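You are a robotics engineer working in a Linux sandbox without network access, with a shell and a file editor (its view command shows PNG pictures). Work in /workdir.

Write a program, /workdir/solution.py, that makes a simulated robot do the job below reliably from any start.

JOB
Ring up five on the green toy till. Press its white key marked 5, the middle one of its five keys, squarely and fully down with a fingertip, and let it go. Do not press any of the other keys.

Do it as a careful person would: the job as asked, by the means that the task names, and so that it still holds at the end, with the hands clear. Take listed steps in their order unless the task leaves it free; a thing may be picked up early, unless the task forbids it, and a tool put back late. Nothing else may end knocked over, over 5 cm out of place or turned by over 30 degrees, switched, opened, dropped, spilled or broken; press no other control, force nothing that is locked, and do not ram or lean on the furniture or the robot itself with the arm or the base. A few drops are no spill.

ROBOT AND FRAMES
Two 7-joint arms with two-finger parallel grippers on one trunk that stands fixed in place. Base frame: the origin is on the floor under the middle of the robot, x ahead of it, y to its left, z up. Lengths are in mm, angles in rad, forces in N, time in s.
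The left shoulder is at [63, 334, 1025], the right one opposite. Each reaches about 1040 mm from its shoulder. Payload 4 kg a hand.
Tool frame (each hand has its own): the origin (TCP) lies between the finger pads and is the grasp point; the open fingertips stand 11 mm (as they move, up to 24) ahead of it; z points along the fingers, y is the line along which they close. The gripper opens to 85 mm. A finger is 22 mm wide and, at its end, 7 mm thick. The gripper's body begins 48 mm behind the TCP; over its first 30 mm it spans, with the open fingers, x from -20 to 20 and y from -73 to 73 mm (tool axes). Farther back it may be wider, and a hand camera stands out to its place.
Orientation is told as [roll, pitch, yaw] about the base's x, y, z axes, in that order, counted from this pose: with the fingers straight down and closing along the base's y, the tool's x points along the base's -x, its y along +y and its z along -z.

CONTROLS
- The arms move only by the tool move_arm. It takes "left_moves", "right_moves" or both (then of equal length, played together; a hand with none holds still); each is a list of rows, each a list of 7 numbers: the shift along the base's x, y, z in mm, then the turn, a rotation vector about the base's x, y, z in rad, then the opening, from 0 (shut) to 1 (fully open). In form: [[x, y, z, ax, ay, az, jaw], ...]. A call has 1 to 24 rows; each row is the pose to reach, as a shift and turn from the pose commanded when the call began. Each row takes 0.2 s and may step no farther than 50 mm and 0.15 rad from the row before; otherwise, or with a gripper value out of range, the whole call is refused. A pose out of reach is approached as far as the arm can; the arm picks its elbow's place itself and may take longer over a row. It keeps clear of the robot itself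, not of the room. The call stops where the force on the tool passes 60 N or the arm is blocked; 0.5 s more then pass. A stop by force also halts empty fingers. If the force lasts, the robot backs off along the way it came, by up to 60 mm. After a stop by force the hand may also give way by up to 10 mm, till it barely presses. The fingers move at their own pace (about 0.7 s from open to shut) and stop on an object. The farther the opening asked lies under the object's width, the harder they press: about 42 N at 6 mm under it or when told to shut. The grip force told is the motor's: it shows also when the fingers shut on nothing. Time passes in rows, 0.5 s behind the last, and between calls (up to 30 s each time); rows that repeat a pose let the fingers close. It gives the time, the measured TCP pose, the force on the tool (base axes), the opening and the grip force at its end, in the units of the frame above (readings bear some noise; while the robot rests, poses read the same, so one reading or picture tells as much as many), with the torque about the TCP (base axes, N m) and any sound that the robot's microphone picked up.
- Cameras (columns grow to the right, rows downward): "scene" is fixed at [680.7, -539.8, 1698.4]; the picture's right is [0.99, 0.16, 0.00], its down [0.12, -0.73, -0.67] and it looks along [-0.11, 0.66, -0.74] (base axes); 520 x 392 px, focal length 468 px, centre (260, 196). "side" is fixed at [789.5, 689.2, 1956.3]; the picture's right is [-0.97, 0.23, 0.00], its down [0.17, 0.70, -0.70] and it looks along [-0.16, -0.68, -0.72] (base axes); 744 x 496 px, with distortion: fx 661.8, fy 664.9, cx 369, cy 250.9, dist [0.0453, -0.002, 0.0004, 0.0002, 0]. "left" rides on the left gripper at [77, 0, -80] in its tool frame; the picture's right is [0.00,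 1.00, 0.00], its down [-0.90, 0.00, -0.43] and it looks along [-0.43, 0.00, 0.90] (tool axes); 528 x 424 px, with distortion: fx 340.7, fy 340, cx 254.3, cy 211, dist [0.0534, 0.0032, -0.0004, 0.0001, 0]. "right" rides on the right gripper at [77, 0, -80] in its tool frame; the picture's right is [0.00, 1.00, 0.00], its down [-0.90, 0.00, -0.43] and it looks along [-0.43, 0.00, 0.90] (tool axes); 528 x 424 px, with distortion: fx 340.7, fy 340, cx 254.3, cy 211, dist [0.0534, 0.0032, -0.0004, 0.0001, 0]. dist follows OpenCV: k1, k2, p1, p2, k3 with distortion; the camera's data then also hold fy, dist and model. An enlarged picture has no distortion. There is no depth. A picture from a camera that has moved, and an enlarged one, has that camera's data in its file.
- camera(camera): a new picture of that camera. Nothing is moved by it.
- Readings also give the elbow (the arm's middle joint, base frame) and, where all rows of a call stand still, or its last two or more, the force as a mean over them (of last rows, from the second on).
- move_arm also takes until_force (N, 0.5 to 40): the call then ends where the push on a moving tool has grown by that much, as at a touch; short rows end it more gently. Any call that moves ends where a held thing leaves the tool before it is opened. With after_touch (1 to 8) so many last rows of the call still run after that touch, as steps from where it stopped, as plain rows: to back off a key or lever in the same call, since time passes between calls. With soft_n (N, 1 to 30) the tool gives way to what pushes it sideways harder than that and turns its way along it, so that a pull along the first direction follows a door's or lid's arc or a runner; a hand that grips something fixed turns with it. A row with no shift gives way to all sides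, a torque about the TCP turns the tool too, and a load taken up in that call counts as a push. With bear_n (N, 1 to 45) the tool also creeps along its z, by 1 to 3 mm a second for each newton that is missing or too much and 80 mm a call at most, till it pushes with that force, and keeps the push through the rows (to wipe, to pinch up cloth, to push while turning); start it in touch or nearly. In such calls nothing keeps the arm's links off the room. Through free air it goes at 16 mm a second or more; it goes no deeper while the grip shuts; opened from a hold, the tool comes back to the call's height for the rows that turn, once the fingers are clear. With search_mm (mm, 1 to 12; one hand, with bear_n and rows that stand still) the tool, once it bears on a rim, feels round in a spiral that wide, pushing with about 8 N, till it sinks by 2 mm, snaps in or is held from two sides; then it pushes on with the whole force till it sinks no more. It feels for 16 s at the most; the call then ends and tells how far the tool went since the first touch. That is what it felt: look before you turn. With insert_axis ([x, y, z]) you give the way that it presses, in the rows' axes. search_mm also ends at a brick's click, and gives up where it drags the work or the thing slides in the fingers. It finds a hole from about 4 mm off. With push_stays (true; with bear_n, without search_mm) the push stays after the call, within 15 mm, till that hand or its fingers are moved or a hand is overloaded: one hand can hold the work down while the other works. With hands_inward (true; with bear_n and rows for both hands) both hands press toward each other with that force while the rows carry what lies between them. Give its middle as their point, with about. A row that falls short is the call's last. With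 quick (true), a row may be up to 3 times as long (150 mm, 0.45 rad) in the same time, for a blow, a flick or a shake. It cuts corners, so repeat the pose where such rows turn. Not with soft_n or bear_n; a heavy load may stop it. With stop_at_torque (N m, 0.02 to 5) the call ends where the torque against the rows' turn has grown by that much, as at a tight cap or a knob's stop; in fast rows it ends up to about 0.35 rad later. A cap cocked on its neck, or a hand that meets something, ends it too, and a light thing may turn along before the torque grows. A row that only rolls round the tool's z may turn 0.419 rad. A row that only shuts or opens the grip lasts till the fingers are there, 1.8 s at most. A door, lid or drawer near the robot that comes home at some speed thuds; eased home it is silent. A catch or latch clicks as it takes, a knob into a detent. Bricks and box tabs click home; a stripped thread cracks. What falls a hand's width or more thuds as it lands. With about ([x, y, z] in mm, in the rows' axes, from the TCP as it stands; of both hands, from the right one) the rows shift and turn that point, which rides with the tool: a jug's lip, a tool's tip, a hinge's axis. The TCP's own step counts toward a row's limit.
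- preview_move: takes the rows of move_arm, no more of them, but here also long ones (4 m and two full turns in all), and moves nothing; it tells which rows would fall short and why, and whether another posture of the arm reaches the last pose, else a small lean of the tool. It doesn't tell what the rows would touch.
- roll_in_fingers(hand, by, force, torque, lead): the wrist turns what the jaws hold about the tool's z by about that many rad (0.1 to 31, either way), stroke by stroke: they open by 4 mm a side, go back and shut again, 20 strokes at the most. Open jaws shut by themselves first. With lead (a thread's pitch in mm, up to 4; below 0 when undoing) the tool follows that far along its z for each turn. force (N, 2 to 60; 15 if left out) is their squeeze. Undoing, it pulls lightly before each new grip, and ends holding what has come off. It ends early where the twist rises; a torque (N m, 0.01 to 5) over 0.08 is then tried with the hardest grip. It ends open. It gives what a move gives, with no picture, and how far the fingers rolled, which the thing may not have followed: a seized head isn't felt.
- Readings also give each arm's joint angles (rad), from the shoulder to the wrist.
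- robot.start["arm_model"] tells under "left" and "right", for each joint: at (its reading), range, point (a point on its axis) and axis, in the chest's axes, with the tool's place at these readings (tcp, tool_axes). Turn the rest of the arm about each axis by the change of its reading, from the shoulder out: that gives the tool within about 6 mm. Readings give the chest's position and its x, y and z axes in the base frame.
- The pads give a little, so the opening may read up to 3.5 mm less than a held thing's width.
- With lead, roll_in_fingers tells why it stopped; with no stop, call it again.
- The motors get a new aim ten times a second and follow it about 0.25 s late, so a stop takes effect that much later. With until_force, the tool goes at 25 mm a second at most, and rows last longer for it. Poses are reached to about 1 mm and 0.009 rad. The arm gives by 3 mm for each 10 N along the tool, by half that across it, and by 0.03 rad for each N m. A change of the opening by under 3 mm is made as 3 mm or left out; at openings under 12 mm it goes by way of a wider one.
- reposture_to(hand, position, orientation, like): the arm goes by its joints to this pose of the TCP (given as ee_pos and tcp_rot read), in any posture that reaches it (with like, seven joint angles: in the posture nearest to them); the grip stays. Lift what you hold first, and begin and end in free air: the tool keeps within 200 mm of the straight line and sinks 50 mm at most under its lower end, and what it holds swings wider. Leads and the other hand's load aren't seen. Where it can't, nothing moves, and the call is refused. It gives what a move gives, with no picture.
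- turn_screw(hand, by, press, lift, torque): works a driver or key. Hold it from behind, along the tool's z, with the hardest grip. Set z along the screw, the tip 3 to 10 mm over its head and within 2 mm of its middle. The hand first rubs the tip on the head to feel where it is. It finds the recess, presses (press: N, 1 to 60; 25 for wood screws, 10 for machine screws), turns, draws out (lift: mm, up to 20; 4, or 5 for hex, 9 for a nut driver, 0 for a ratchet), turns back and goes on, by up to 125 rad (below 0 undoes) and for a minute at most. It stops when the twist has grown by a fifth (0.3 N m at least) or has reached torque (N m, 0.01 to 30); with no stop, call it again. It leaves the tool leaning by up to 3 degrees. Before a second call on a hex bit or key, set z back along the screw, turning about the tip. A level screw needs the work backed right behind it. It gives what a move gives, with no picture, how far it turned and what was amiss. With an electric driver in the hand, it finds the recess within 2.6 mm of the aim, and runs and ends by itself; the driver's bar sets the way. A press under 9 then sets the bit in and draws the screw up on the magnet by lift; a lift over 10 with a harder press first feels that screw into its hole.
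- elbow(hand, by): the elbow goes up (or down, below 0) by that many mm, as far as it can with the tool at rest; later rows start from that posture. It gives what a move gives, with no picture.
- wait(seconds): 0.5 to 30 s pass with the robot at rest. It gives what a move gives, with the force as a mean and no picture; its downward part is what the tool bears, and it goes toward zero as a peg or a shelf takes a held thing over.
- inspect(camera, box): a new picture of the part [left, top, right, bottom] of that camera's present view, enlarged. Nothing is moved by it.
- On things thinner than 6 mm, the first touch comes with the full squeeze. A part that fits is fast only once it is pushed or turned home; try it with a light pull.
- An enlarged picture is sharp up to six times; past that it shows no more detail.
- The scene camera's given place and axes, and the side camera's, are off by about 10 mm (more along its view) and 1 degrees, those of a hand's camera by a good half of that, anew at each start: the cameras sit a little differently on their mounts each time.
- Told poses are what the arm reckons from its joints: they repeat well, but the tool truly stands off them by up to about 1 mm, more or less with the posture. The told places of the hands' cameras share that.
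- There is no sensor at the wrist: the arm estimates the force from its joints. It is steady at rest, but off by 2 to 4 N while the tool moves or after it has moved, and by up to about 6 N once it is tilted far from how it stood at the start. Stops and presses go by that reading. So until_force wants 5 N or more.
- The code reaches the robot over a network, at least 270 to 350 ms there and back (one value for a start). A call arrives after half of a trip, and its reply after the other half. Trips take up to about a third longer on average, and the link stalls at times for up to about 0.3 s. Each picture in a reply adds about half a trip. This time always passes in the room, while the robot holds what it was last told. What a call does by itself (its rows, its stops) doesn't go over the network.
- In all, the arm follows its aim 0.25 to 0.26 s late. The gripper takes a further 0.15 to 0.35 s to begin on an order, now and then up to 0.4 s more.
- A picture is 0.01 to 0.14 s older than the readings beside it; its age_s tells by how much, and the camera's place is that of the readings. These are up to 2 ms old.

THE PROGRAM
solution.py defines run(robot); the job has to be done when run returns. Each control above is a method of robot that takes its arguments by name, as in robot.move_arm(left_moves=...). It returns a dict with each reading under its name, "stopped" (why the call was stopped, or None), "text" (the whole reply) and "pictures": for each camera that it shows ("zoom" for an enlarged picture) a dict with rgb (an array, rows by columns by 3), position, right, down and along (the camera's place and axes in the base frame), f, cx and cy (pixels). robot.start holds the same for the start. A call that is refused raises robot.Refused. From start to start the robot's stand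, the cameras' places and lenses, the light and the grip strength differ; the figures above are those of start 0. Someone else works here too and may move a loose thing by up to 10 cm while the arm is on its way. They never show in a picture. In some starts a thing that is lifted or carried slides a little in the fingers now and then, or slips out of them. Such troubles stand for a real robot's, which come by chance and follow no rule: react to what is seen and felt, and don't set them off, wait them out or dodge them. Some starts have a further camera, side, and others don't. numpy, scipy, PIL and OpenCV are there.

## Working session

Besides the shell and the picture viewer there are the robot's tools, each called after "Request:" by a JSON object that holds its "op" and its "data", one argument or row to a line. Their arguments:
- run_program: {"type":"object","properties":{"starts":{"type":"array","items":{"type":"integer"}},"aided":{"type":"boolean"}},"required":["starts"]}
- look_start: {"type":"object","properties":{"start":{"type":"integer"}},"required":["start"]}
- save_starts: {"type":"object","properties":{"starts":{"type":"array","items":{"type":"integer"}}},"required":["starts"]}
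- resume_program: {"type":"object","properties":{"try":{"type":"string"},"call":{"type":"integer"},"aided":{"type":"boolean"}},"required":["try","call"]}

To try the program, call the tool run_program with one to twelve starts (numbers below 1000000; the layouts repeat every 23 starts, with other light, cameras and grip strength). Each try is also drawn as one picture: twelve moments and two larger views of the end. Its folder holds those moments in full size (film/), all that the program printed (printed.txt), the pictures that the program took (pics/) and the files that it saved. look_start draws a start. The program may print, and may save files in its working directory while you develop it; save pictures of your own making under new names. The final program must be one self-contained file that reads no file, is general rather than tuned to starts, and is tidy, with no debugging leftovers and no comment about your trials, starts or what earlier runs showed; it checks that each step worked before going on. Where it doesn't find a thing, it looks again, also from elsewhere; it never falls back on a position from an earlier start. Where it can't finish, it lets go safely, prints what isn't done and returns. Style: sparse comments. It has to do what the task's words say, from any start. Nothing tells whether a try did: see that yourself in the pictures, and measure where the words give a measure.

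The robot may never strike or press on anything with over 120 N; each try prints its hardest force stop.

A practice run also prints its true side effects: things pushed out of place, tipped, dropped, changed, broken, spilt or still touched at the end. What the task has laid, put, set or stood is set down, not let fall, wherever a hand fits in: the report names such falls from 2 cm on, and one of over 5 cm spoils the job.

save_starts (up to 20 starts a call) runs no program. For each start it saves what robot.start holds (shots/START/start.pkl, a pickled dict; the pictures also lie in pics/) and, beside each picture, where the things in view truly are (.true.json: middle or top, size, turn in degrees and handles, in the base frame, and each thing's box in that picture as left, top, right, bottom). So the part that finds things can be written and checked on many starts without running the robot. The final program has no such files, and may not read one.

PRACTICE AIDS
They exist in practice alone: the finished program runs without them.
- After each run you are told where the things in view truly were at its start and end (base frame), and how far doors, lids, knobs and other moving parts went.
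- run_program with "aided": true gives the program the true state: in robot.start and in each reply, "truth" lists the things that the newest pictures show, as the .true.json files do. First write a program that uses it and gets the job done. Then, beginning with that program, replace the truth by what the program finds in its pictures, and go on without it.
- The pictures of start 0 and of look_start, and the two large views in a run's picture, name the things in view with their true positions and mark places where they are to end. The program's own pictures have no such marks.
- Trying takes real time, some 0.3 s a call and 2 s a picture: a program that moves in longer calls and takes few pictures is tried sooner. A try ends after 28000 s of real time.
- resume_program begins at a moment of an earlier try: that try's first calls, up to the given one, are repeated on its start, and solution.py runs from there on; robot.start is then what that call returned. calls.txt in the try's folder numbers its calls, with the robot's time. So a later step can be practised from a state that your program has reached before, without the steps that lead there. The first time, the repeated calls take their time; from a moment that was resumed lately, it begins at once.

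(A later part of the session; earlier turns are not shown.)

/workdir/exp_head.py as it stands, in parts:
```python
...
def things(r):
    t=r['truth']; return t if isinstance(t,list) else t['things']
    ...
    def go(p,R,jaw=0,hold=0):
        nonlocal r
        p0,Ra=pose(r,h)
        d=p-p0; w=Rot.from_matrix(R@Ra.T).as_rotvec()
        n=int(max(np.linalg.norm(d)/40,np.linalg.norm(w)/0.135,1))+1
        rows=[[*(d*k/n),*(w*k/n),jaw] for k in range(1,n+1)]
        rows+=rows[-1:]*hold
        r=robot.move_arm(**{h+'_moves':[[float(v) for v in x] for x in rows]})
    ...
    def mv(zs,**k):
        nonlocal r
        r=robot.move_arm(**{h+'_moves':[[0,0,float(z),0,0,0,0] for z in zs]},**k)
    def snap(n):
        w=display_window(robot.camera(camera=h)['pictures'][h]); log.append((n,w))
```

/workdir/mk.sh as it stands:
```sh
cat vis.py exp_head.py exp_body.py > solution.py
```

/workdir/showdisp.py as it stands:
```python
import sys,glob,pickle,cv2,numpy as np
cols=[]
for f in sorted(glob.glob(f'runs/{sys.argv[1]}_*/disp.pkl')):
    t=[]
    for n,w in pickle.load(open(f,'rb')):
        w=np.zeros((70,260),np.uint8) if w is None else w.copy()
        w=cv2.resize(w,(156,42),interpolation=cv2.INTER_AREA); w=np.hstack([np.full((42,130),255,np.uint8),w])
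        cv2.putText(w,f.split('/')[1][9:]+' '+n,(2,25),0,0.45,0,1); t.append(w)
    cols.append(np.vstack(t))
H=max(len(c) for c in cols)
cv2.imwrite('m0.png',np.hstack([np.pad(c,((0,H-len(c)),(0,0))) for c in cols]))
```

Request:
{"op": "run_program", "data": {
  "starts": [2,6,7],
  "aided": true
}}

```text
start 2: the program ran to its end; ended at 57 s after 37 calls; force stops 0; side effects: none; picture: runs/007_start2/film.png
truly, at the start (base frame, mm): toy till five key middle [880.0, 0.0, 993.0], slid to -0.0 (shut 0.0, open 2.0)
truly, at the end (base frame, mm): toy till five key middle [883.0, 1.0, 993.0], slid to -0.0 (shut 0.0, open 2.0); toy till ten key middle [883.0, -34.0, 993.0], slid to -0.0 (shut 0.0, open 2.0); toy till two key middle [883.0, 36.0, 993.0], slid to -0.0 (shut 0.0, open 2.0); toy till sale key middle [883.0, -69.0, 993.0], slid to -0.0 (shut 0.0, open 2.0); toy till one key middle [883.0, 71.0, 993.0], slid to -0.0 (shut 0.0, open 2.0); toy till middle [923.0, 1.0, 982.0], turned -90.0 degrees; toy till drawer middle [913.0, 1.0, 937.0], slid to 0.0 (shut 0.0, open 100.0); washing machine program dial middle [764.0, 84.0, 785.0], turned to 0.0 degrees (shut 0.0, open 315.0); washing machine soap drawer middle [835.0, 266.0, 771.0], slid to 0.0 (shut 0.0, open 180.0)
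truly, parts that move: toy till five key slides from 0 (shut) to 2 (open) mm: -0 at the start, -0 to 2 on the way, -0 at the end; toy till ten key slides from 0 (shut) to 2 (open) mm: -0 at the start, -0 to -0 on the way, -0 at the end; toy till sale key slides from 0 (shut) to 2 (open) mm: -0 at the start, -0 to -0 on the way, -0 at the end; toy till two key slides from 0 (shut) to 2 (open) mm: -0 at the start, -0 to -0 on the way, -0 at the end; toy till one key slides from 0 (shut) to 2 (open) mm: -0 at the start, -0 to -0 on the way, -0 at the end; toy till drawer slides from 0 (shut) to 100 (open) mm: 0 at the start, 0 to 0.1 on the way, 0 at the end; washing machine program dial turns from 0 (shut) to 315 (open) degrees: 0 at the start, 0 to 0 on the way, 0 at the end; washing machine power button slides from 0 (shut) to 2 (open) mm: -0 at the start, -0 to -0 on the way, -0 at the end
staged 8.4 [0.372, 0.367, -0.003, 0.908, 0.0, 1.868, 0.017] None
tilt 40 right
n1 o8 f0 -2.5 [-0.1 -0.6 -2.6] [0.1, -2.4, 2.3] None click [2.0] |  [-0.  -0.6 -2.6] [0.0, -2.2, 2.6] None None [2.0] | 24.0 None
n2 o8 f0 -1.9 [-0.2  0.3 -2.5] [0.4, -2.7, 3.9] None click [2.0] |  [-0.2  0.3 -2.5] [0.2, -2.5, 3.9] None None [2.0] | 20.9 None
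n2 o14 f0 -0.9 [ 0.5  0.2 -2.7] [-1.1, -2.7, 8.1] None click [2.0] |  [ 0.5  0.2 -2.7] [-1.8, -2.8, 8.1] None None [2.0] | 23.0 None
n1 o14 f0 -0.8 [ 0.4  0.4 -2.7] [-4.0, -2.5, 9.3] None click [2.0] |  [ 0.4  0.4 -2.7] [-2.8, -2.3, 8.9] None None [2.0] | 20.2 None
n4 o14 f0 -1.0 [ 1.2  0.7 -2.7] [-2.4, -3.1, 8.2] None click [2.0] |  [ 1.2  0.7 -2.8] [-2.6, -3.3, 8.2] None None [2.0] | 23.9 None
n2 o20 f0 -0.1 [ 0.7  0.7 -2.8] [-2.7, -2.8, 11.6] None click [2.0] |  [ 0.7  0.7 -2.8] [-2.8, -2.9, 11.8] None None [2.0] | 22.1 None
n1 o20 f0 -0.9 [ 0.5  0.4 -3. ] [-1.4, -2.2, 13.3] None click [2.0] |  [ 0.5  0.3 -3. ] [-1.3, -2.4, 13.1] None None [2.0] | 22.4 None

start 6: the program ran to its end; ended at 52 s after 37 calls; force stops 1, the hardest at 60 N; side effects: none; picture: runs/007_start6/film.png
truly, at the start (base frame, mm): toy till five key middle [880.0, -50.0, 993.0], slid to -0.0 (shut 0.0, open 2.0)
truly, at the end (base frame, mm): toy till five key middle [883.0, -50.0, 993.0], slid to -0.0 (shut 0.0, open 2.0); toy till ten key middle [883.0, -85.0, 993.0], slid to -0.0 (shut 0.0, open 2.0); toy till two key middle [883.0, -15.0, 993.0], slid to -0.0 (shut 0.0, open 2.0); toy till sale key middle [883.0, -120.0, 993.0], slid to -0.0 (shut 0.0, open 2.0); toy till one key middle [884.0, 20.0, 993.0], slid to -0.0 (shut 0.0, open 2.0); toy till middle [923.0, -50.0, 982.0], turned -90.0 degrees; toy till drawer middle [913.0, -50.0, 937.0], slid to 0.0 (shut 0.0, open 100.0); washing machine program dial middle [764.0, 34.0, 785.0], turned to 0.0 degrees (shut 0.0, open 315.0); washing machine soap drawer middle [835.0, 216.0, 771.0], slid to 0.0 (shut 0.0, open 180.0)
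truly, parts that move: toy till five key slides from 0 (shut) to 2 (open) mm: -0 at the start, -0 to 2 on the way, -0 at the end; toy till sale key slides from 0 (shut) to 2 (open) mm: -0 at the start, -0 to -0 on the way, -0 at the end; toy till ten key slides from 0 (shut) to 2 (open) mm: -0 at the start, -0 to -0 on the way, -0 at the end; toy till two key slides from 0 (shut) to 2 (open) mm: -0 at the start, -0 to -0 on the way, -0 at the end; toy till one key slides from 0 (shut) to 2 (open) mm: -0 at the start, -0 to -0 on the way, -0 at the end; toy till drawer slides from 0 (shut) to 100 (open) mm: 0 at the start, 0 to 0.1 on the way, 0 at the end; washing machine program dial turns from 0 (shut) to 315 (open) degrees: 0 at the start, 0 to 0 on the way, 0 at the end; washing machine power button slides from 0 (shut) to 2 (open) mm: -0 at the start, -0 to -0 on the way, -0 at the end
staged 7.4 [0.325, 0.365, 0.0, 0.913, 0.007, 1.864, 0.01] None
tilt 37 right
n1 o8 f0 0.9 [ 0.3  0.1 -2.4] [-1.0, -1.1, 7.5] None click [2.0] |  [ 0.3  0.1 -2.4] [-1.0, -1.0, 7.5] None None [2.0] | 20.9 None
n2 o8 f0 2.4 [ 0.1 -0.  -2.4] [-1.5, -0.1, 6.5] None click [2.0] |  [ 0.1 -0.  -2.4] [-1.6, -0.2, 6.6] None None [2.0] | 23.5 None
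n2 o14 f0 1.5 [-0.3  0.1 -2.4] [-3.6, -1.6, 12.0] None click [2.0] |  [-0.3  0.1 -2.4] [-3.8, -1.7, 12.1] None None [2.0] | 20.9 None
n1 o14 f0 2.8 [ 0.8 -0.1 -2.6] [-3.7, -2.0, 11.1] None click [2.0] |  [ 0.8 -0.1 -2.5] [-2.8, -1.7, 10.8] None None [2.0] | 22.1 None
n4 o14 f0 2.0 [ 0.5 -0.1 -2.4] [-4.2, -1.3, 11.5] None click [2.0] |  [ 0.5 -0.1 -2.4] [-3.9, -1.4, 11.1] None None [2.0] | 23.1 None
n2 o20 f0 2.3 [ 0.2  0.6 -2.8] [-7.4, -3.6, 16.9] None click [2.0] |  [ 0.2  0.6 -2.8] [-7.3, -3.5, 17.2] None None [2.0] | 23.5 None
n1 o20 f0 2.3 [ 0.7  0.6 -1.7] [-1.8, -0.2, 4.0] stopped in row 1 (right hand): the force on the tool passed its limit at 60 N (the readings are from after the stop); the commanded pose is now the measured one click, click [1.4] |  [ 0.7  0.6 -1.4] [-1.3, -0.9, 3.3] None None [1.2] | 39.6 None

start 7: the program ran to its end; ended at 58 s after 37 calls; force stops 1, the hardest at 60 N; side effects: none; picture: runs/007_start7/film.png
truly, at the start (base frame, mm): toy till five key middle [880.0, 50.0, 993.0], slid to -0.0 (shut 0.0, open 2.0)
truly, at the end (base frame, mm): toy till five key middle [882.0, 49.0, 993.0], slid to -0.0 (shut 0.0, open 2.0); toy till two key middle [882.0, 84.0, 993.0], slid to -0.0 (shut 0.0, open 2.0); toy till ten key middle [882.0, 14.0, 993.0], slid to -0.0 (shut 0.0, open 2.0); toy till one key middle [882.0, 119.0, 993.0], slid to -0.0 (shut 0.0, open 2.0); toy till sale key middle [882.0, -21.0, 993.0], slid to -0.0 (shut 0.0, open 2.0); toy till middle [922.0, 49.0, 982.0], turned -90.0 degrees; toy till drawer middle [912.0, 49.0, 937.0], slid to 0.0 (shut 0.0, open 100.0); washing machine program dial middle [764.0, 134.0, 785.0], turned to 0.0 degrees (shut 0.0, open 315.0); washing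 machine power button middle [771.0, -71.0, 767.0], slid to -0.0 (shut 0.0, open 2.0); washing machine start button middle [771.0, -121.0, 767.0], slid to -0.0 (shut 0.0, open 2.0); washing machine soap drawer middle [835.0, 316.0, 771.0], slid to 0.0 (shut 0.0, open 180.0)
truly, parts that move: toy till five key slides from 0 (shut) to 2 (open) mm: -0 at the start, -0 to 2 on the way, -0 at the end; toy till one key slides from 0 (shut) to 2 (open) mm: -0 at the start, -0 to -0 on the way, -0 at the end; toy till two key slides from 0 (shut) to 2 (open) mm: -0 at the start, -0 to -0 on the way, -0 at the end; toy till ten key slides from 0 (shut) to 2 (open) mm: -0 at the start, -0 to -0 on the way, -0 at the end; toy till sale key slides from 0 (shut) to 2 (open) mm: -0 at the start, -0 to -0 on the way, -0 at the end; toy till drawer slides from 0 (shut) to 100 (open) mm: 0 at the start, 0 to 0.1 on the way, 0 at the end; washing machine program dial turns from 0 (shut) to 315 (open) degrees: 0 at the start, 0 to 0 on the way, 0 at the end; washing machine power button slides from 0 (shut) to 2 (open) mm: -0 at the start, -0 to -0 on the way, -0 at the end
staged 8.1 [0.319, 0.37, -0.01, 0.901, 0.009, 1.873, 0.01] None
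tilt 37 left
n1 o8 f0 1.0 [ 0.1 -0.2 -1.8] [-1.2, 0.1, 3.7] None click [2.0] |  [ 0.1 -0.2 -1.9] [-0.7, 0.2, 3.8] None None [2.0] | 22.8 None
n2 o8 f0 -3.0 [ 0.9  0.1 -1.9] [-0.4, 0.6, 3.1] None click [2.0] |  [ 0.9  0.1 -1.9] [-0.6, 0.7, 3.3] None None [2.0] | 20.4 None
n2 o14 f0 -1.7 [ 0.1 -0.5 -2.2] [1.1, -0.5, 7.4] None click [2.0] |  [ 0.1 -0.5 -2.2] [0.8, -0.3, 7.5] None None [2.0] | 22.4 None
n1 o14 f0 -0.2 [ 0.9 -0.4 -1.1] [2.5, -1.6, 1.4] stopped in row 1 (left hand): the force on the tool passed its limit at 60 N (the readings are from after the stop); the commanded pose is now the measured one click, click [1.3] |  [ 0.8 -0.4 -1.4] [1.8, -1.2, 1.5] None None [1.5] | 30.5 None
n4 o14 f0 -0.3 [ 0.2 -0.5 -2. ] [-1.7, 2.3, 3.6] None click [2.0] |  [ 0.2 -0.5 -2. ] [-1.7, 2.2, 4.0] None None [2.0] | 24.5 None
n2 o20 f0 -0.6 [ 0.5  0.2 -2.3] [-4.4, 1.1, 12.9] None click [2.0] |  [ 0.5  0.2 -2.3] [-4.6, 1.0, 13.2] None None [2.0] | 22.0 None
n1 o20 f0 -0.2 [ 1.   0.  -2.3] [-1.3, 1.0, 12.7] None click [2.0] |  [ 1.1  0.  -2.3] [-0.9, 0.8, 13.0] None None [2.0] | 24.9 None
```

```bash
cd /workdir; python3 showdisp.py 007
```

```text
(no output)
```

View /workdir/m0.png

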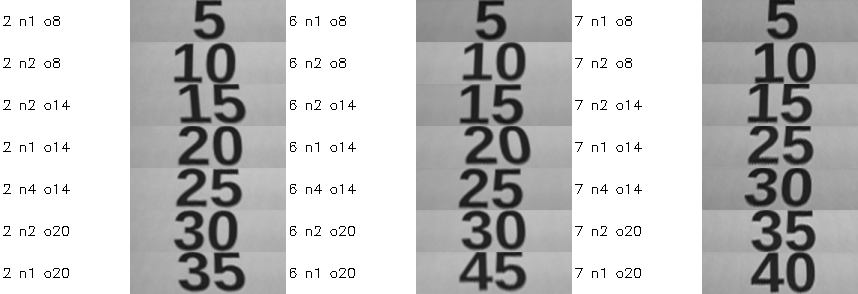

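```bash
cd /workdir; cat > exp_body.py <<'E'
    print('tilt',t,h)
    go(key-tip+[0,0,20],R,hold=1)
    for v in (15,25,35,50)*4:
        key=np.array([t for t in things(r) if 'five' in t['name']][0]['handles'][0])
        go(key-tip+[0,0,20],R)
        f0=r[h+'_wrist_force'][2]
        n=int(round(33/(v*0.2)))
        mv(-33*np.arange(1,n+1)/n)
        print(v,round(r[h+'_wrist_force'][2]-f0,1),r.get('heard'),r['stopped'],[t.get('now') for t in things(r) if 'five' in t['name']][0],end=' ')
        mv([35]); print(r.get('heard'),end='; ')
        snap(f'v{v}')
    pickle.dump(log,open('disp.pkl','wb'))
REACH=725
E
sh mk.sh
```

```text
(no output)
```

Request:
{"op": "run_program", "data": {
  "starts": [2,7,8,9,11],
  "aided": true
}}

```text
start 2: the program ran to its end; ended at 99 s after 67 calls; force stops 0; side effects: none; picture: runs/008_start2/film.png
truly, at the start (base frame, mm): toy till five key middle [880.0, 0.0, 993.0], slid to -0.0 (shut 0.0, open 2.0)
truly, at the end (base frame, mm): toy till five key middle [880.0, 0.0, 993.0], slid to -0.0 (shut 0.0, open 2.0); toy till ten key middle [880.0, -35.0, 993.0], slid to -0.0 (shut 0.0, open 2.0); toy till two key middle [881.0, 35.0, 993.0], slid to -0.0 (shut 0.0, open 2.0); toy till sale key middle [880.0, -70.0, 993.0], slid to -0.0 (shut 0.0, open 2.0); toy till one key middle [881.0, 70.0, 993.0], slid to -0.0 (shut 0.0, open 2.0); toy till middle [920.0, 0.0, 982.0], turned -90.0 degrees; toy till drawer middle [910.0, 0.0, 937.0], slid to 0.0 (shut 0.0, open 100.0); washing machine program dial middle [764.0, 84.0, 785.0], turned to 0.0 degrees (shut 0.0, open 315.0); washing machine soap drawer middle [835.0, 266.0, 771.0], slid to 0.0 (shut 0.0, open 180.0)
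truly, parts that move: toy till five key slides from 0 (shut) to 2 (open) mm: -0 at the start, -0 to 2 on the way, -0 at the end; toy till ten key slides from 0 (shut) to 2 (open) mm: -0 at the start, -0 to -0 on the way, -0 at the end; toy till sale key slides from 0 (shut) to 2 (open) mm: -0 at the start, -0 to -0 on the way, -0 at the end; toy till two key slides from 0 (shut) to 2 (open) mm: -0 at the start, -0 to -0 on the way, -0 at the end; toy till one key slides from 0 (shut) to 2 (open) mm: -0 at the start, -0 to -0 on the way, -0 at the end; toy till drawer slides from 0 (shut) to 100 (open) mm: 0 at the start, 0 to 0 on the way, 0 at the end; washing machine program dial turns from 0 (shut) to 315 (open) degrees: 0 at the start, 0 to 0 on the way, 0 at the end; washing machine power button slides from 0 (shut) to 2 (open) mm: -0 at the start, -0 to -0 on the way, -0 at the end
staged 8.4 [0.372, 0.367, -0.003, 0.908, 0.0, 1.868, 0.017] None
tilt 40 right
15 8.2 click None 2.0 None; 25 7.2 click None 2.0 None; 35 5.8 click None 2.0 None; 50 7.7 click None 2.0 None; 15 6.5 click None 2.0 None; 25 6.3 click None 2.0 None; 35 8.2 click None 2.0 None; 50 6.2 click None 2.0 None; 15 6.8 click None 2.0 None; 25 9.3 click None 2.0 None; 35 10.4 click None 2.0 None; 50 7.1 click None 2.0 None; 15 9.4 click None 2.0 None; 25 8.5 click None 2.0 None; 35 9.0 click None 2.0 None; 50 8.2 click None 2.0 None;

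start 7: the program ran to its end; ended at 103 s after 67 calls; force stops 0; side effects: none; picture: runs/008_start7/film.png
truly, at the start (base frame, mm): toy till five key middle [880.0, 50.0, 993.0], slid to -0.0 (shut 0.0, open 2.0)
truly, at the end (base frame, mm): toy till five key middle [880.0, 50.0, 993.0], slid to -0.0 (shut 0.0, open 2.0); toy till two key middle [880.0, 85.0, 993.0], slid to -0.0 (shut 0.0, open 2.0); toy till ten key middle [880.0, 15.0, 993.0], slid to -0.0 (shut 0.0, open 2.0); toy till one key middle [880.0, 120.0, 993.0], slid to -0.0 (shut 0.0, open 2.0); toy till sale key middle [880.0, -20.0, 993.0], slid to -0.0 (shut 0.0, open 2.0); toy till middle [920.0, 50.0, 982.0], turned -90.0 degrees; toy till drawer middle [910.0, 50.0, 937.0], slid to 0.0 (shut 0.0, open 100.0); washing machine program dial middle [764.0, 134.0, 785.0], turned to 0.0 degrees (shut 0.0, open 315.0); washing machine power button middle [771.0, -71.0, 767.0], slid to -0.0 (shut 0.0, open 2.0); washing machine start button middle [771.0, -121.0, 767.0], slid to -0.0 (shut 0.0, open 2.0); washing machine soap drawer middle [835.0, 316.0, 771.0], slid to 0.0 (shut 0.0, open 180.0)
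truly, parts that move: toy till five key slides from 0 (shut) to 2 (open) mm: -0 at the start, -0 to 2 on the way, -0 at the end; toy till one key slides from 0 (shut) to 2 (open) mm: -0 at the start, -0 to -0 on the way, -0 at the end; toy till two key slides from 0 (shut) to 2 (open) mm: -0 at the start, -0 to -0 on the way, -0 at the end; toy till ten key slides from 0 (shut) to 2 (open) mm: -0 at the start, -0 to -0 on the way, -0 at the end; toy till sale key slides from 0 (shut) to 2 (open) mm: -0 at the start, -0 to -0 on the way, -0 at the end; toy till drawer slides from 0 (shut) to 100 (open) mm: 0 at the start, 0 to 0.1 on the way, 0 at the end; washing machine program dial turns from 0 (shut) to 315 (open) degrees: 0 at the start, 0 to 0 on the way, 0 at the end; washing machine power button slides from 0 (shut) to 2 (open) mm: -0 at the start, -0 to -0 on the way, -0 at the end
staged 8.1 [0.312, 0.37, -0.01, 0.902, 0.0, 1.871, 0.014] None
tilt 37 left
15 8.3 click None 2.0 None; 25 6.9 click None 2.0 None; 35 6.3 click None 2.0 None; 50 8.0 click None 2.0 None; 15 11.2 click None 2.0 None; 25 9.8 click None 2.0 None; 35 8.9 click None 2.0 None; 50 9.3 click None 2.0 None; 15 7.5 click None 2.0 None; 25 7.2 click None 2.0 None; 35 8.8 click None 2.0 None; 50 7.7 click None 2.0 None; 15 8.5 click None 2.0 None; 25 9.7 click None 2.0 None; 35 8.1 click None 2.0 None; 50 8.5 click None 2.0 None;

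start 8: the program ran to its end; ended at 105 s after 67 calls; force stops 0; side effects: none; picture: runs/008_start8/film.png
truly, at the start (base frame, mm): toy till five key middle [880.0, 0.0, 993.0], slid to -0.0 (shut 0.0, open 2.0)
truly, at the end (base frame, mm): toy till five key middle [881.0, 0.0, 993.0], slid to -0.0 (shut 0.0, open 2.0); toy till two key middle [881.0, 35.0, 993.0], slid to -0.0 (shut 0.0, open 2.0); toy till ten key middle [881.0, -35.0, 993.0], slid to -0.0 (shut 0.0, open 2.0); toy till one key middle [880.0, 70.0, 993.0], slid to -0.0 (shut 0.0, open 2.0); toy till sale key middle [881.0, -70.0, 993.0], slid to -0.0 (shut 0.0, open 2.0); toy till middle [921.0, 0.0, 982.0], turned -90.0 degrees; toy till drawer middle [910.0, 0.0, 937.0], slid to 0.1 (shut 0.0, open 100.0); washing machine program dial middle [763.0, 84.0, 785.0], turned to 0.0 degrees (shut 0.0, open 315.0); washing machine power button middle [771.0, -121.0, 767.0], slid to -0.0 (shut 0.0, open 2.0); washing machine start button middle [771.0, -171.0, 767.0], slid to -0.0 (shut 0.0, open 2.0); washing machine soap drawer middle [835.0, 266.0, 771.0], slid to 0.0 (shut 0.0, open 180.0)
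truly, parts that move: toy till five key slides from 0 (shut) to 2 (open) mm: -0 at the start, -0 to 2 on the way, -0 at the end; toy till two key slides from 0 (shut) to 2 (open) mm: -0 at the start, -0 to -0 on the way, -0 at the end; toy till one key slides from 0 (shut) to 2 (open) mm: -0 at the start, -0 to -0 on the way, -0 at the end; toy till ten key slides from 0 (shut) to 2 (open) mm: -0 at the start, -0 to -0 on the way, -0 at the end; toy till sale key slides from 0 (shut) to 2 (open) mm: -0 at the start, -0 to -0 on the way, -0 at the end; toy till drawer slides from 0 (shut) to 100 (open) mm: 0 at the start, 0 to 0.1 on the way, 0.1 at the end; washing machine program dial turns from 0 (shut) to 315 (open) degrees: 0 at the start, 0 to 0 on the way, 0 at the end; washing machine power button slides from 0 (shut) to 2 (open) mm: -0 at the start, -0 to -0 on the way, -0 at the end
staged 8.2 [0.379, 0.37, 0.009, 0.902, -0.003, 1.873, 0.017] None
tilt 40 left
15 7.9 click None 2.0 None; 25 8.2 click None 2.0 None; 35 8.1 click None 2.0 None; 50 10.4 click None 2.0 None; 15 8.3 click None 2.0 None; 25 8.8 click None 2.0 None; 35 8.4 click None 2.0 None; 50 9.5 click None 2.0 None; 15 7.8 click None 2.0 None; 25 7.7 click None 2.0 None; 35 6.9 click None 2.0 None; 50 10.0 click None 2.0 None; 15 9.1 click None 2.0 None; 25 8.7 click None 2.0 None; 35 5.3 click None 2.0 None; 50 4.9 click None 2.0 None;

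start 9: the program ran to its end; ended at 107 s after 67 calls; force stops 0; side effects: none; picture: runs/008_start9/film.png
truly, at the start (base frame, mm): toy till five key middle [880.0, -50.0, 993.0], slid to -0.0 (shut 0.0, open 2.0)
truly, at the end (base frame, mm): toy till five key middle [880.0, -50.0, 993.0], slid to -0.0 (shut 0.0, open 2.0); toy till ten key middle [880.0, -85.0, 993.0], slid to -0.0 (shut 0.0, open 2.0); toy till two key middle [880.0, -15.0, 993.0], slid to -0.0 (shut 0.0, open 2.0); toy till sale key middle [880.0, -120.0, 993.0], slid to -0.0 (shut 0.0, open 2.0); toy till one key middle [880.0, 20.0, 993.0], slid to -0.0 (shut 0.0, open 2.0); toy till middle [920.0, -50.0, 982.0], turned -90.0 degrees; toy till drawer middle [910.0, -50.0, 937.0], slid to 0.0 (shut 0.0, open 100.0); washing machine program dial middle [764.0, 34.0, 785.0], turned to 0.0 degrees (shut 0.0, open 315.0); washing machine soap drawer middle [835.0, 216.0, 771.0], slid to 0.0 (shut 0.0, open 180.0)
truly, parts that move: toy till five key slides from 0 (shut) to 2 (open) mm: -0 at the start, -0 to 2 on the way, -0 at the end; toy till sale key slides from 0 (shut) to 2 (open) mm: -0 at the start, -0 to -0 on the way, -0 at the end; toy till ten key slides from 0 (shut) to 2 (open) mm: -0 at the start, -0 to -0 on the way, -0 at the end; toy till two key slides from 0 (shut) to 2 (open) mm: -0 at the start, -0 to -0 on the way, -0 at the end; toy till one key slides from 0 (shut) to 2 (open) mm: -0 at the start, -0 to -0 on the way, -0 at the end; toy till drawer slides from 0 (shut) to 100 (open) mm: 0 at the start, 0 to 0.1 on the way, 0 at the end; washing machine program dial turns from 0 (shut) to 315 (open) degrees: 0 at the start, 0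 to 0 on the way, 0 at the end; washing machine power button slides from 0 (shut) to 2 (open) mm: -0 at the start, -0 to -0 on the way, -0 at the end
staged 8.5 [0.321, 0.368, 0.0, 0.906, 0.002, 1.868, 0.014] None
tilt 37 right
15 9.8 click None 2.0 None; 25 9.2 click None 2.0 None; 35 8.3 click None 2.0 None; 50 7.2 click None 2.0 None; 15 8.3 click None 2.0 None; 25 11.0 click None 2.0 None; 35 8.9 click None 2.0 None; 50 7.3 click None 2.0 None; 15 7.3 click None 2.0 None; 25 6.1 click None 2.0 None; 35 6.3 click, click None 2.0 None; 50 7.2 click None 2.0 None; 15 7.6 click None 2.0 None; 25 8.3 click None 2.0 None; 35 8.5 click None 2.0 None; 50 6.2 click None 2.0 None;

start 11: the program ran to its end; ended at 102 s after 67 calls; force stops 0; side effects: none; picture: runs/008_start11/film.png
truly, at the start (base frame, mm): toy till five key middle [880.0, 0.0, 993.0], slid to -0.0 (shut 0.0, open 2.0)
truly, at the end (base frame, mm): toy till five key middle [880.0, 0.0, 993.0], slid to -0.0 (shut 0.0, open 2.0); toy till ten key middle [880.0, -35.0, 993.0], slid to -0.0 (shut 0.0, open 2.0); toy till two key middle [880.0, 35.0, 993.0], slid to -0.0 (shut 0.0, open 2.0); toy till sale key middle [880.0, -70.0, 993.0], slid to -0.0 (shut 0.0, open 2.0); toy till one key middle [880.0, 70.0, 993.0], slid to -0.0 (shut 0.0, open 2.0); toy till middle [920.0, 0.0, 982.0], turned -90.0 degrees; toy till drawer middle [910.0, 0.0, 937.0], slid to 0.1 (shut 0.0, open 100.0); washing machine program dial middle [764.0, 84.0, 785.0], turned to 0.0 degrees (shut 0.0, open 315.0); washing machine soap drawer middle [835.0, 266.0, 771.0], slid to 0.0 (shut 0.0, open 180.0)
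truly, parts that move: toy till five key slides from 0 (shut) to 2 (open) mm: -0 at the start, -0 to 2 on the way, -0 at the end; toy till ten key slides from 0 (shut) to 2 (open) mm: -0 at the start, -0 to -0 on the way, -0 at the end; toy till sale key slides from 0 (shut) to 2 (open) mm: -0 at the start, -0 to -0 on the way, -0 at the end; toy till two key slides from 0 (shut) to 2 (open) mm: -0 at the start, -0 to -0 on the way, -0 at the end; toy till one key slides from 0 (shut) to 2 (open) mm: -0 at the start, -0 to -0 on the way, -0 at the end; toy till drawer slides from 0 (shut) to 100 (open) mm: 0 at the start, 0 to 0.1 on the way, 0.1 at the end; washing machine program dial turns from 0 (shut) to 315 (open) degrees: 0 at the start, 0 to 0 on the way, 0 at the end; washing machine power button slides from 0 (shut) to 2 (open) mm: -0 at the start, -0 to -0 on the way, -0 at the end
staged 8.3 [0.382, 0.367, 0.017, 0.908, -0.009, 1.869, 0.019] None
tilt 40 right
15 10.0 click None 2.0 None; 25 7.8 click None 2.0 None; 35 10.1 click None 2.0 None; 50 7.5 click None 2.0 None; 15 7.7 click None 2.0 None; 25 9.1 click None 2.0 None; 35 8.7 click None 2.0 None; 50 8.8 click None 2.0 None; 15 6.6 click None 2.0 None; 25 6.7 click None 2.0 None; 35 8.2 click None 2.0 None; 50 10.0 click None 2.0 None; 15 8.6 click None 2.0 None; 25 7.2 click None 2.0 None; 35 6.3 click None 2.0 None; 50 9.1 click None 2.0 None;
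```

```bash
cd /workdir; python3 showdisp.py 008
```

```text
(no output)
```

View /workdir/m0.png

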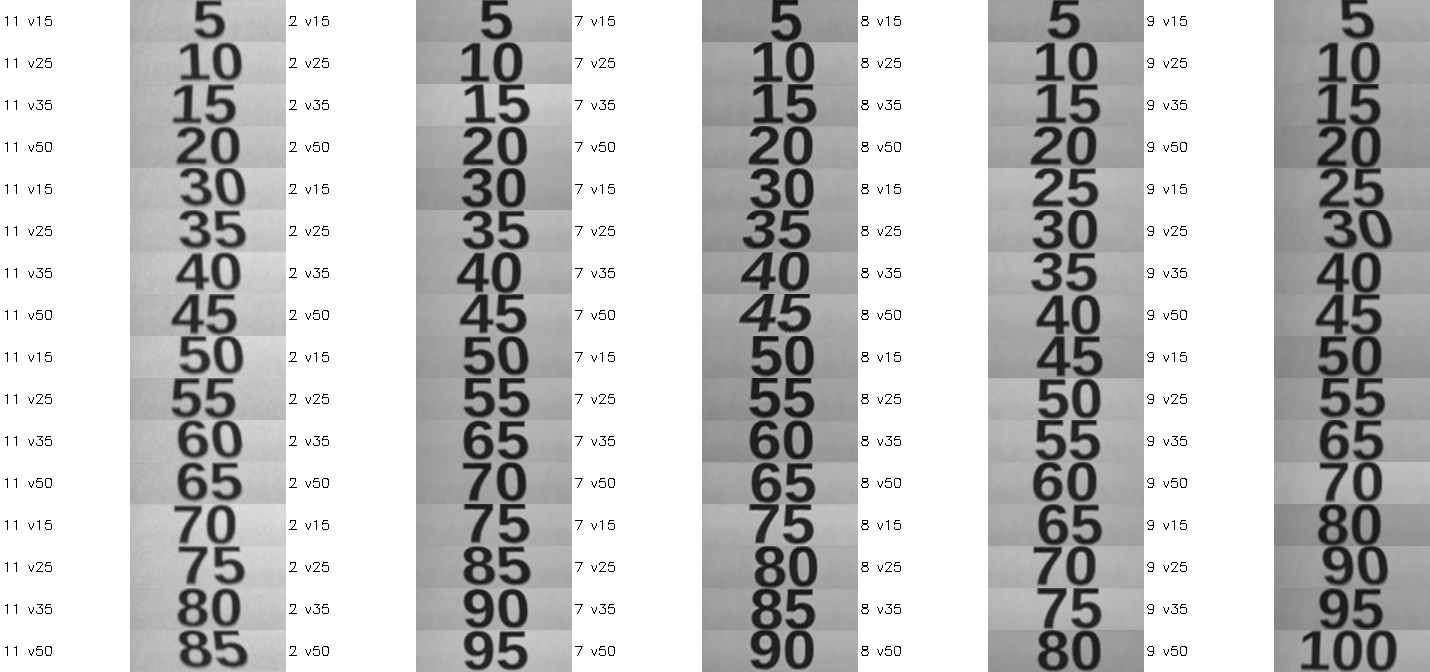

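```bash
cd /workdir; cat >> vis.py <<'E'


def read_window(window):
    """The display's figures as text, with ? for any figure that is neither 0 nor 5."""
    if window is None:
        return ""
    window = cv2.GaussianBlur(window, (0, 0), 1.5)
    ink = (window < 0.55 * np.median(window)).astype(np.uint8)
    count, labels, stats, _ = cv2.connectedComponentsWithStats(ink)
    text = ""
    for i in sorted(range(1, count), key=lambda i: stats[i, 0]):
        x, y, w, h, _ = stats[i]
        if h < 0.5 * len(window):
            continue
        figure = cv2.resize((labels[y:y + h, x:x + w] == i).astype(np.float32), (20, 40), interpolation=cv2.INTER_AREA)
        inked = tuple(bool(figure[rows, cols].mean() > 0.25) for rows in (slice(9, 12), slice(24, 27))
                      for cols in (slice(0, 7), slice(13, 20)))
        hollow = figure[9:12, 9:12].mean() < 0.4 and figure[24:27, 8:11].mean() < 0.4
        shapes = {(True, True, True, True): "0", (True, False, False, True): "5"}
        text += shapes.get(inked, "?") if hollow and w < 1.1 * h else "?"
    return text
E
cat > t3.py <<'E'
import sys,glob,pickle,collections
from vis import *
tot=collections.Counter();bad=collections.Counter()
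for run in sys.argv[1:]:
  for f in sorted(glob.glob(f'runs/{run}_*/disp.pkl')):
    L=[(n,read_window(w)) for n,w in pickle.load(open(f,'rb'))]
    print(f,' '.join(t for n,t in L))
    prev='0'
    for n,t in L:
        d=t[-1:]
        if d in '05' and prev in '05' and d and prev:
            tot[n]+=1; bad[n]+=d==prev
        prev=d
print({n:(bad[n],tot[n]) for n in tot})
E
python3 t3.py 007 008
cat > exp_body.py <<'E'
    print('tilt',t,h)
    go(key-tip+[0,0,20],R,hold=1)
    for z0,n,over in ((20,3,13),(19,2,13),(6,1,13),(3,1,13),(0,1,13),(3,1,18))*5:
        key=np.array([t for t in things(r) if 'five' in t['name']][0]['handles'][0])
        go(key-tip+[0,0,z0],R)
        mv(-(z0+over)*np.arange(1,n+1)/n)
        if r.get('heard')!='click' or r['stopped'] or [t.get('now') for t in things(r) if 'five' in t['name']][0]<2: print(z0,n,over,r.get('heard'),r['stopped'])
        mv([35])
        snap(f'z{z0} n{n} o{over}')
    pickle.dump(log,open('disp.pkl','wb'))
REACH=725
E
sh mk.sh
```

```text
runs/007_start2/disp.pkl 5 ?0 ?5 ?0 ?5 ?0 ?5
runs/007_start6/disp.pkl 5 ?0 ?5 ?0 ?5 ?0 ?5
runs/007_start7/disp.pkl 5 ?0 ?5 ?5 ?0 ?5 ?0
runs/008_start11/disp.pkl 5 ?0 ?5 ?0 ?0 ?5 ?0 ?5 50 55 ?0 ?5 ?0 ?5 00 05
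runs/008_start2/disp.pkl 5 ?0 ?5 ?0 ?0 ?5 ?0 ?5 50 55 ?5 ?0 ?5 05 ?0 ?5
runs/008_start7/disp.pkl 5 ?0 ?5 ?0 ?0 ?5 ?0 ?5 50 55 ?0 ?5 ?5 00 05 ?0
runs/008_start8/disp.pkl 5 ?0 ?5 ?0 ?5 ?0 ?5 ?0 ?5 50 55 ?0 ?5 ?0 ?5 00
runs/008_start9/disp.pkl 5 ?0 ?5 ?0 ?5 ?0 ?0 ?5 50 55 ?5 ?0 00 ?0 ?5 ?00
{'n1 o8': (0, 3), 'n2 o8': (0, 3), 'n2 o14': (0, 3), 'n1 o14': (1, 3), 'n4 o14': (0, 3), 'n2 o20': (0, 3), 'n1 o20': (0, 3), 'v15': (5, 20), 'v25': (2, 20), 'v35': (3, 20), 'v50': (0, 20)}
```

Request:
{"op": "run_program", "data": {
  "starts": [2,7,9,11,12,13],
  "aided": true
}}

```text
start 2: the program ran to its end; ended at 148 s after 123 calls; force stops 0; side effects: none; picture: runs/009_start2/film.png
truly, at the start (base frame, mm): toy till five key middle [880.0, 0.0, 993.0], slid to -0.0 (shut 0.0, open 2.0)
truly, at the end (base frame, mm): toy till five key middle [886.0, 2.0, 993.0], slid to -0.0 (shut 0.0, open 2.0); toy till ten key middle [886.0, -33.0, 993.0], slid to -0.0 (shut 0.0, open 2.0); toy till two key middle [886.0, 37.0, 993.0], slid to -0.0 (shut 0.0, open 2.0); toy till sale key middle [886.0, -68.0, 993.0], slid to -0.0 (shut 0.0, open 2.0); toy till one key middle [886.0, 72.0, 993.0], slid to -0.0 (shut 0.0, open 2.0); toy till middle [926.0, 1.0, 982.0], turned -90.0 degrees; toy till drawer middle [916.0, 2.0, 937.0], slid to 0.0 (shut 0.0, open 100.0); washing machine program dial middle [764.0, 84.0, 785.0], turned to 0.0 degrees (shut 0.0, open 315.0); washing machine soap drawer middle [835.0, 266.0, 771.0], slid to 0.0 (shut 0.0, open 180.0)
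truly, parts that move: toy till five key slides from 0 (shut) to 2 (open) mm: -0 at the start, -0 to 2 on the way, -0 at the end; toy till ten key slides from 0 (shut) to 2 (open) mm: -0 at the start, -0 to -0 on the way, -0 at the end; toy till sale key slides from 0 (shut) to 2 (open) mm: -0 at the start, -0 to -0 on the way, -0 at the end; toy till two key slides from 0 (shut) to 2 (open) mm: -0 at the start, -0 to -0 on the way, -0 at the end; toy till one key slides from 0 (shut) to 2 (open) mm: -0 at the start, -0 to -0 on the way, -0 at the end; toy till drawer slides from 0 (shut) to 100 (open) mm: 0 at the start, 0 to 0.1 on the way, 0 at the end; washing machine program dial turns from 0 (shut) to 315 (open) degrees: 0 at the start, 0 to 0 on the way, 0 at the end; washing machine power button slides from 0 (shut) to 2 (open) mm: -0 at the start, -0 to -0 on the way, -0 at the end
staged 8.4 [0.374, 0.367, 0.002, 0.908, -0.003, 1.868, 0.016] None
tilt 40 right

start 7: the program ran to its end; ended at 153 s after 123 calls; force stops 0; side effects: none; picture: runs/009_start7/film.png
truly, at the start (base frame, mm): toy till five key middle [880.0, 50.0, 993.0], slid to -0.0 (shut 0.0, open 2.0)
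truly, at the end (base frame, mm): toy till five key middle [887.0, 48.0, 993.0], slid to -0.0 (shut 0.0, open 2.0); toy till two key middle [887.0, 83.0, 993.0], slid to -0.0 (shut 0.0, open 2.0); toy till ten key middle [887.0, 13.0, 993.0], slid to -0.0 (shut 0.0, open 2.0); toy till one key middle [886.0, 118.0, 993.0], slid to -0.0 (shut 0.0, open 2.0); toy till sale key middle [887.0, -22.0, 993.0], slid to -0.0 (shut 0.0, open 2.0); toy till middle [927.0, 48.0, 982.0], turned -90.0 degrees; toy till drawer middle [916.0, 48.0, 937.0], slid to 0.0 (shut 0.0, open 100.0); washing machine program dial middle [764.0, 134.0, 785.0], turned to 0.0 degrees (shut 0.0, open 315.0); washing machine power button middle [771.0, -71.0, 767.0], slid to -0.0 (shut 0.0, open 2.0); washing machine start button middle [771.0, -121.0, 767.0], slid to -0.0 (shut 0.0, open 2.0); washing machine soap drawer middle [835.0, 316.0, 771.0], slid to 0.0 (shut 0.0, open 180.0)
truly, parts that move: toy till five key slides from 0 (shut) to 2 (open) mm: -0 at the start, -0 to 2 on the way, -0 at the end; toy till one key slides from 0 (shut) to 2 (open) mm: -0 at the start, -0 to -0 on the way, -0 at the end; toy till two key slides from 0 (shut) to 2 (open) mm: -0 at the start, -0 to -0 on the way, -0 at the end; toy till ten key slides from 0 (shut) to 2 (open) mm: -0 at the start, -0 to -0 on the way, -0 at the end; toy till sale key slides from 0 (shut) to 2 (open) mm: -0 at the start, -0 to -0 on the way, -0 at the end; toy till drawer slides from 0 (shut) to 100 (open) mm: 0 at the start, 0 to 0.1 on the way, 0 at the end; washing machine program dial turns from 0 (shut) to 315 (open) degrees: 0 at the start, 0 to 0 on the way, 0 at the end; washing machine power button slides from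 0 (shut) to 2 (open) mm: -0 at the start, -0 to -0 on the way, -0 at the end
staged 8.1 [0.319, 0.37, -0.01, 0.901, 0.009, 1.873, 0.01] None
tilt 37 left

start 9: the program ran to its end; ended at 151 s after 123 calls; force stops 0; side effects: none; picture: runs/009_start9/film.png
truly, at the start (base frame, mm): toy till five key middle [880.0, -50.0, 993.0], slid to -0.0 (shut 0.0, open 2.0)
truly, at the end (base frame, mm): toy till five key middle [888.0, -48.0, 993.0], slid to -0.0 (shut 0.0, open 2.0); toy till ten key middle [888.0, -83.0, 993.0], slid to -0.0 (shut 0.0, open 2.0); toy till two key middle [888.0, -13.0, 993.0], slid to -0.0 (shut 0.0, open 2.0); toy till sale key middle [888.0, -118.0, 993.0], slid to -0.0 (shut 0.0, open 2.0); toy till one key middle [888.0, 22.0, 993.0], slid to -0.0 (shut 0.0, open 2.0); toy till middle [928.0, -49.0, 982.0], turned -90.0 degrees; toy till drawer middle [917.0, -48.0, 937.0], slid to 0.0 (shut 0.0, open 100.0); washing machine program dial middle [764.0, 34.0, 785.0], turned to 0.0 degrees (shut 0.0, open 315.0); washing machine soap drawer middle [835.0, 216.0, 771.0], slid to 0.0 (shut 0.0, open 180.0)
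truly, parts that move: toy till five key slides from 0 (shut) to 2 (open) mm: -0 at the start, -0 to 2 on the way, -0 at the end; toy till sale key slides from 0 (shut) to 2 (open) mm: -0 at the start, -0 to -0 on the way, -0 at the end; toy till ten key slides from 0 (shut) to 2 (open) mm: -0 at the start, -0 to -0 on the way, -0 at the end; toy till two key slides from 0 (shut) to 2 (open) mm: -0 at the start, -0 to -0 on the way, -0 at the end; toy till one key slides from 0 (shut) to 2 (open) mm: -0 at the start, -0 to -0 on the way, -0 at the end; toy till drawer slides from 0 (shut) to 100 (open) mm: 0 at the start, 0 to 0.1 on the way, 0 at the end; washing machine program dial turns from 0 (shut) to 315 (open) degrees: 0 at the start, 0 to 0 on the way, 0 at the end; washing machine power button slides from 0 (shut) to 2 (open) mm: -0 at the start, -0 to -0 on the way, -0 at the end
staged 8.5 [0.321, 0.368, 0.0, 0.906, 0.002, 1.868, 0.014] None
tilt 37 right

start 11: the program ran to its end; ended at 151 s after 123 calls; force stops 0; side effects: none; picture: runs/009_start11/film.png
truly, at the start (base frame, mm): toy till five key middle [880.0, 0.0, 993.0], slid to -0.0 (shut 0.0, open 2.0)
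truly, at the end (base frame, mm): toy till five key middle [886.0, 2.0, 993.0], slid to -0.0 (shut 0.0, open 2.0); toy till ten key middle [886.0, -33.0, 993.0], slid to -0.0 (shut 0.0, open 2.0); toy till two key middle [887.0, 37.0, 993.0], slid to -0.0 (shut 0.0, open 2.0); toy till sale key middle [886.0, -68.0, 993.0], slid to -0.0 (shut 0.0, open 2.0); toy till one key middle [887.0, 72.0, 993.0], slid to -0.0 (shut 0.0, open 2.0); toy till middle [926.0, 1.0, 982.0], turned -90.0 degrees; toy till drawer middle [916.0, 1.0, 937.0], slid to 0.0 (shut 0.0, open 100.0); washing machine program dial middle [764.0, 84.0, 785.0], turned to 0.0 degrees (shut 0.0, open 315.0); washing machine soap drawer middle [835.0, 266.0, 771.0], slid to 0.0 (shut 0.0, open 180.0)
truly, parts that move: toy till five key slides from 0 (shut) to 2 (open) mm: -0 at the start, -0 to 2 on the way, -0 at the end; toy till ten key slides from 0 (shut) to 2 (open) mm: -0 at the start, -0 to -0 on the way, -0 at the end; toy till sale key slides from 0 (shut) to 2 (open) mm: -0 at the start, -0 to -0 on the way, -0 at the end; toy till two key slides from 0 (shut) to 2 (open) mm: -0 at the start, -0 to -0 on the way, -0 at the end; toy till one key slides from 0 (shut) to 2 (open) mm: -0 at the start, -0 to -0 on the way, -0 at the end; toy till drawer slides from 0 (shut) to 100 (open) mm: 0 at the start, 0 to 0.1 on the way, 0 at the end; washing machine program dial turns from 0 (shut) to 315 (open) degrees: 0 at the start, 0 to 0 on the way, 0 at the end; washing machine power button slides from 0 (shut) to 2 (open) mm: -0 at the start, -0 to -0 on the way, -0 at the end
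staged 8.3 [0.374, 0.37, -0.002, 0.902, -0.002, 1.871, 0.017] None
tilt 40 right

start 12: the program ran to its end; ended at 153 s after 123 calls; force stops 0; side effects: none; picture: runs/009_start12/film.png
truly, at the start (base frame, mm): toy till five key middle [880.0, -50.0, 993.0], slid to -0.0 (shut 0.0, open 2.0)
truly, at the end (base frame, mm): toy till five key middle [887.0, -49.0, 993.0], slid to -0.0 (shut 0.0, open 2.0); toy till ten key middle [887.0, -84.0, 993.0], slid to -0.0 (shut 0.0, open 2.0); toy till two key middle [887.0, -14.0, 993.0], slid to -0.0 (shut 0.0, open 2.0); toy till sale key middle [887.0, -119.0, 993.0], slid to -0.0 (shut 0.0, open 2.0); toy till one key middle [887.0, 21.0, 993.0], slid to -0.0 (shut 0.0, open 2.0); toy till middle [927.0, -49.0, 982.0], turned -90.0 degrees; toy till drawer middle [916.0, -49.0, 937.0], slid to 0.0 (shut 0.0, open 100.0); washing machine program dial middle [764.0, 34.0, 785.0], turned to 0.0 degrees (shut 0.0, open 315.0); washing machine power button middle [771.0, -171.0, 767.0], slid to -0.0 (shut 0.0, open 2.0); washing machine start button middle [771.0, -221.0, 767.0], slid to -0.0 (shut 0.0, open 2.0); washing machine soap drawer middle [835.0, 216.0, 771.0], slid to 0.0 (shut 0.0, open 180.0)
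truly, parts that move: toy till five key slides from 0 (shut) to 2 (open) mm: -0 at the start, -0 to 2 on the way, -0 at the end; toy till sale key slides from 0 (shut) to 2 (open) mm: -0 at the start, -0 to -0 on the way, -0 at the end; toy till ten key slides from 0 (shut) to 2 (open) mm: -0 at the start, -0 to -0 on the way, -0 at the end; toy till two key slides from 0 (shut) to 2 (open) mm: -0 at the start, -0 to -0 on the way, -0 at the end; toy till one key slides from 0 (shut) to 2 (open) mm: -0 at the start, -0 to -0 on the way, -0 at the end; toy till drawer slides from 0 (shut) to 100 (open) mm: 0 at the start, 0 to 0.1 on the way, 0 at the end; washing machine program dial turns from 0 (shut) to 315 (open) degrees: 0 at the start, 0 to 0 on the way, 0 at the end; washing machine power button slides from 0 (shut) to 2 (open) mm: -0 at the start, -0 to -0 on the way, -0 at the end
staged 8.5 [0.321, 0.365, 0.005, 0.908, -0.005, 1.868, 0.019] None
tilt 37 right
19 2 13 click, click None

start 13: the program ran to its end; ended at 161 s after 123 calls; force stops 0; side effects: none; picture: runs/009_start13/film.png
truly, at the start (base frame, mm): toy till five key middle [880.0, 50.0, 993.0], slid to -0.0 (shut 0.0, open 2.0)
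truly, at the end (base frame, mm): toy till five key middle [885.0, 49.0, 993.0], slid to -0.0 (shut 0.0, open 2.0); toy till two key middle [885.0, 84.0, 993.0], slid to -0.0 (shut 0.0, open 2.0); toy till ten key middle [885.0, 14.0, 993.0], slid to -0.0 (shut 0.0, open 2.0); toy till one key middle [885.0, 119.0, 993.0], slid to -0.0 (shut 0.0, open 2.0); toy till sale key middle [885.0, -21.0, 993.0], slid to -0.0 (shut 0.0, open 2.0); toy till middle [925.0, 49.0, 982.0], turned -90.0 degrees; toy till drawer middle [915.0, 49.0, 937.0], slid to 0.0 (shut 0.0, open 100.0); washing machine program dial middle [764.0, 134.0, 785.0], turned to 0.0 degrees (shut 0.0, open 315.0); washing machine power button middle [771.0, -71.0, 767.0], slid to -0.0 (shut 0.0, open 2.0); washing machine start button middle [771.0, -121.0, 767.0], slid to -0.0 (shut 0.0, open 2.0); washing machine soap drawer middle [835.0, 316.0, 771.0], slid to 0.0 (shut 0.0, open 180.0)
truly, parts that move: toy till five key slides from 0 (shut) to 2 (open) mm: -0 at the start, -0 to 2 on the way, -0 at the end; toy till one key slides from 0 (shut) to 2 (open) mm: -0 at the start, -0 to -0 on the way, -0 at the end; toy till two key slides from 0 (shut) to 2 (open) mm: -0 at the start, -0 to -0 on the way, -0 at the end; toy till ten key slides from 0 (shut) to 2 (open) mm: -0 at the start, -0 to -0 on the way, -0 at the end; toy till sale key slides from 0 (shut) to 2 (open) mm: -0 at the start, -0 to -0 on the way, -0 at the end; toy till drawer slides from 0 (shut) to 100 (open) mm: 0 at the start, 0 to 0.1 on the way, 0 at the end; washing machine program dial turns from 0 (shut) to 315 (open) degrees: 0 at the start, 0 to 0 on the way, 0 at the end; washing machine power button slides from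 0 (shut) to 2 (open) mm: -0 at the start, -0 to -0 on the way, -0 at the end
staged 8.3 [0.318, 0.367, -0.002, 0.908, -0.002, 1.868, 0.012] None
tilt 37 left
0 1 13 None None
```

```bash
cd /workdir; python3 t3.py 009
```

```text
runs/009_start11/disp.pkl 5 ?0 ?5 ?0 ?5 ?0 ?5 ?0 ?5 50 55 ?0 ?5 ?0 ?5 00 05 ?0 ?5 ?00 ?05 ??0 ??5 ??0 ??5 ??0 ??5 ??0 ??5 ?50
runs/009_start12/disp.pkl 5 ?0 ?5 ?0 ?5 ?0 ?5 ?0 ?5 50 55 ?0 ?5 ?0 ?5 00 05 ?0 ?5 ?00 ?05 ??0 ??5 ??0 ??5 ??5 ??0 ??5 ?55 ??0
runs/009_start13/disp.pkl 5 ?0 ?5 ?0 ?5 ?0 ?5 50 55 ?0 ?5 00 05 ?0 ?5 ?00 ?05 ??0 ??5 ??0 ??5 ??0 ??5 ??0 ??5 ?50 ?55 ??0 ??5 ??0
runs/009_start2/disp.pkl 5 ?0 ?5 ?0 ?5 ?0 ?5 ?0 ?5 50 55 ?0 ?5 ?0 ?5 00 05 ?0 ?5 ?00 ?05 ??0 ??5 ??0 ??5 ??0 ??5 ??0 ??5 ?50
runs/009_start7/disp.pkl 5 ?0 ?5 ?0 ?0 ?5 ?0 ?5 50 55 ?0 ?5 ?0 ?5 00 05 ?0 ?5 ?00 ?05 ??0 ??5 ??0 ??5 ??0 ??5 ??0 ??5 ?50 ?55
runs/009_start9/disp.pkl 5 ?0 ?5 ?0 ?5 ?0 ?5 ?0 ?5 50 55 ?0 ?5 ?0 ?5 00 05 ?0 ?5 ?00 ?05 ??0 ??5 ??0 ??5 ??0 ??5 ??0 ??5 ?50
{'z20 n3 o13': (0, 30), 'z19 n2 o13': (1, 30), 'z6 n1 o13': (0, 30), 'z3 n1 o13': (0, 30), 'z0 n1 o13': (2, 30), 'z3 n1 o18': (0, 30)}
```

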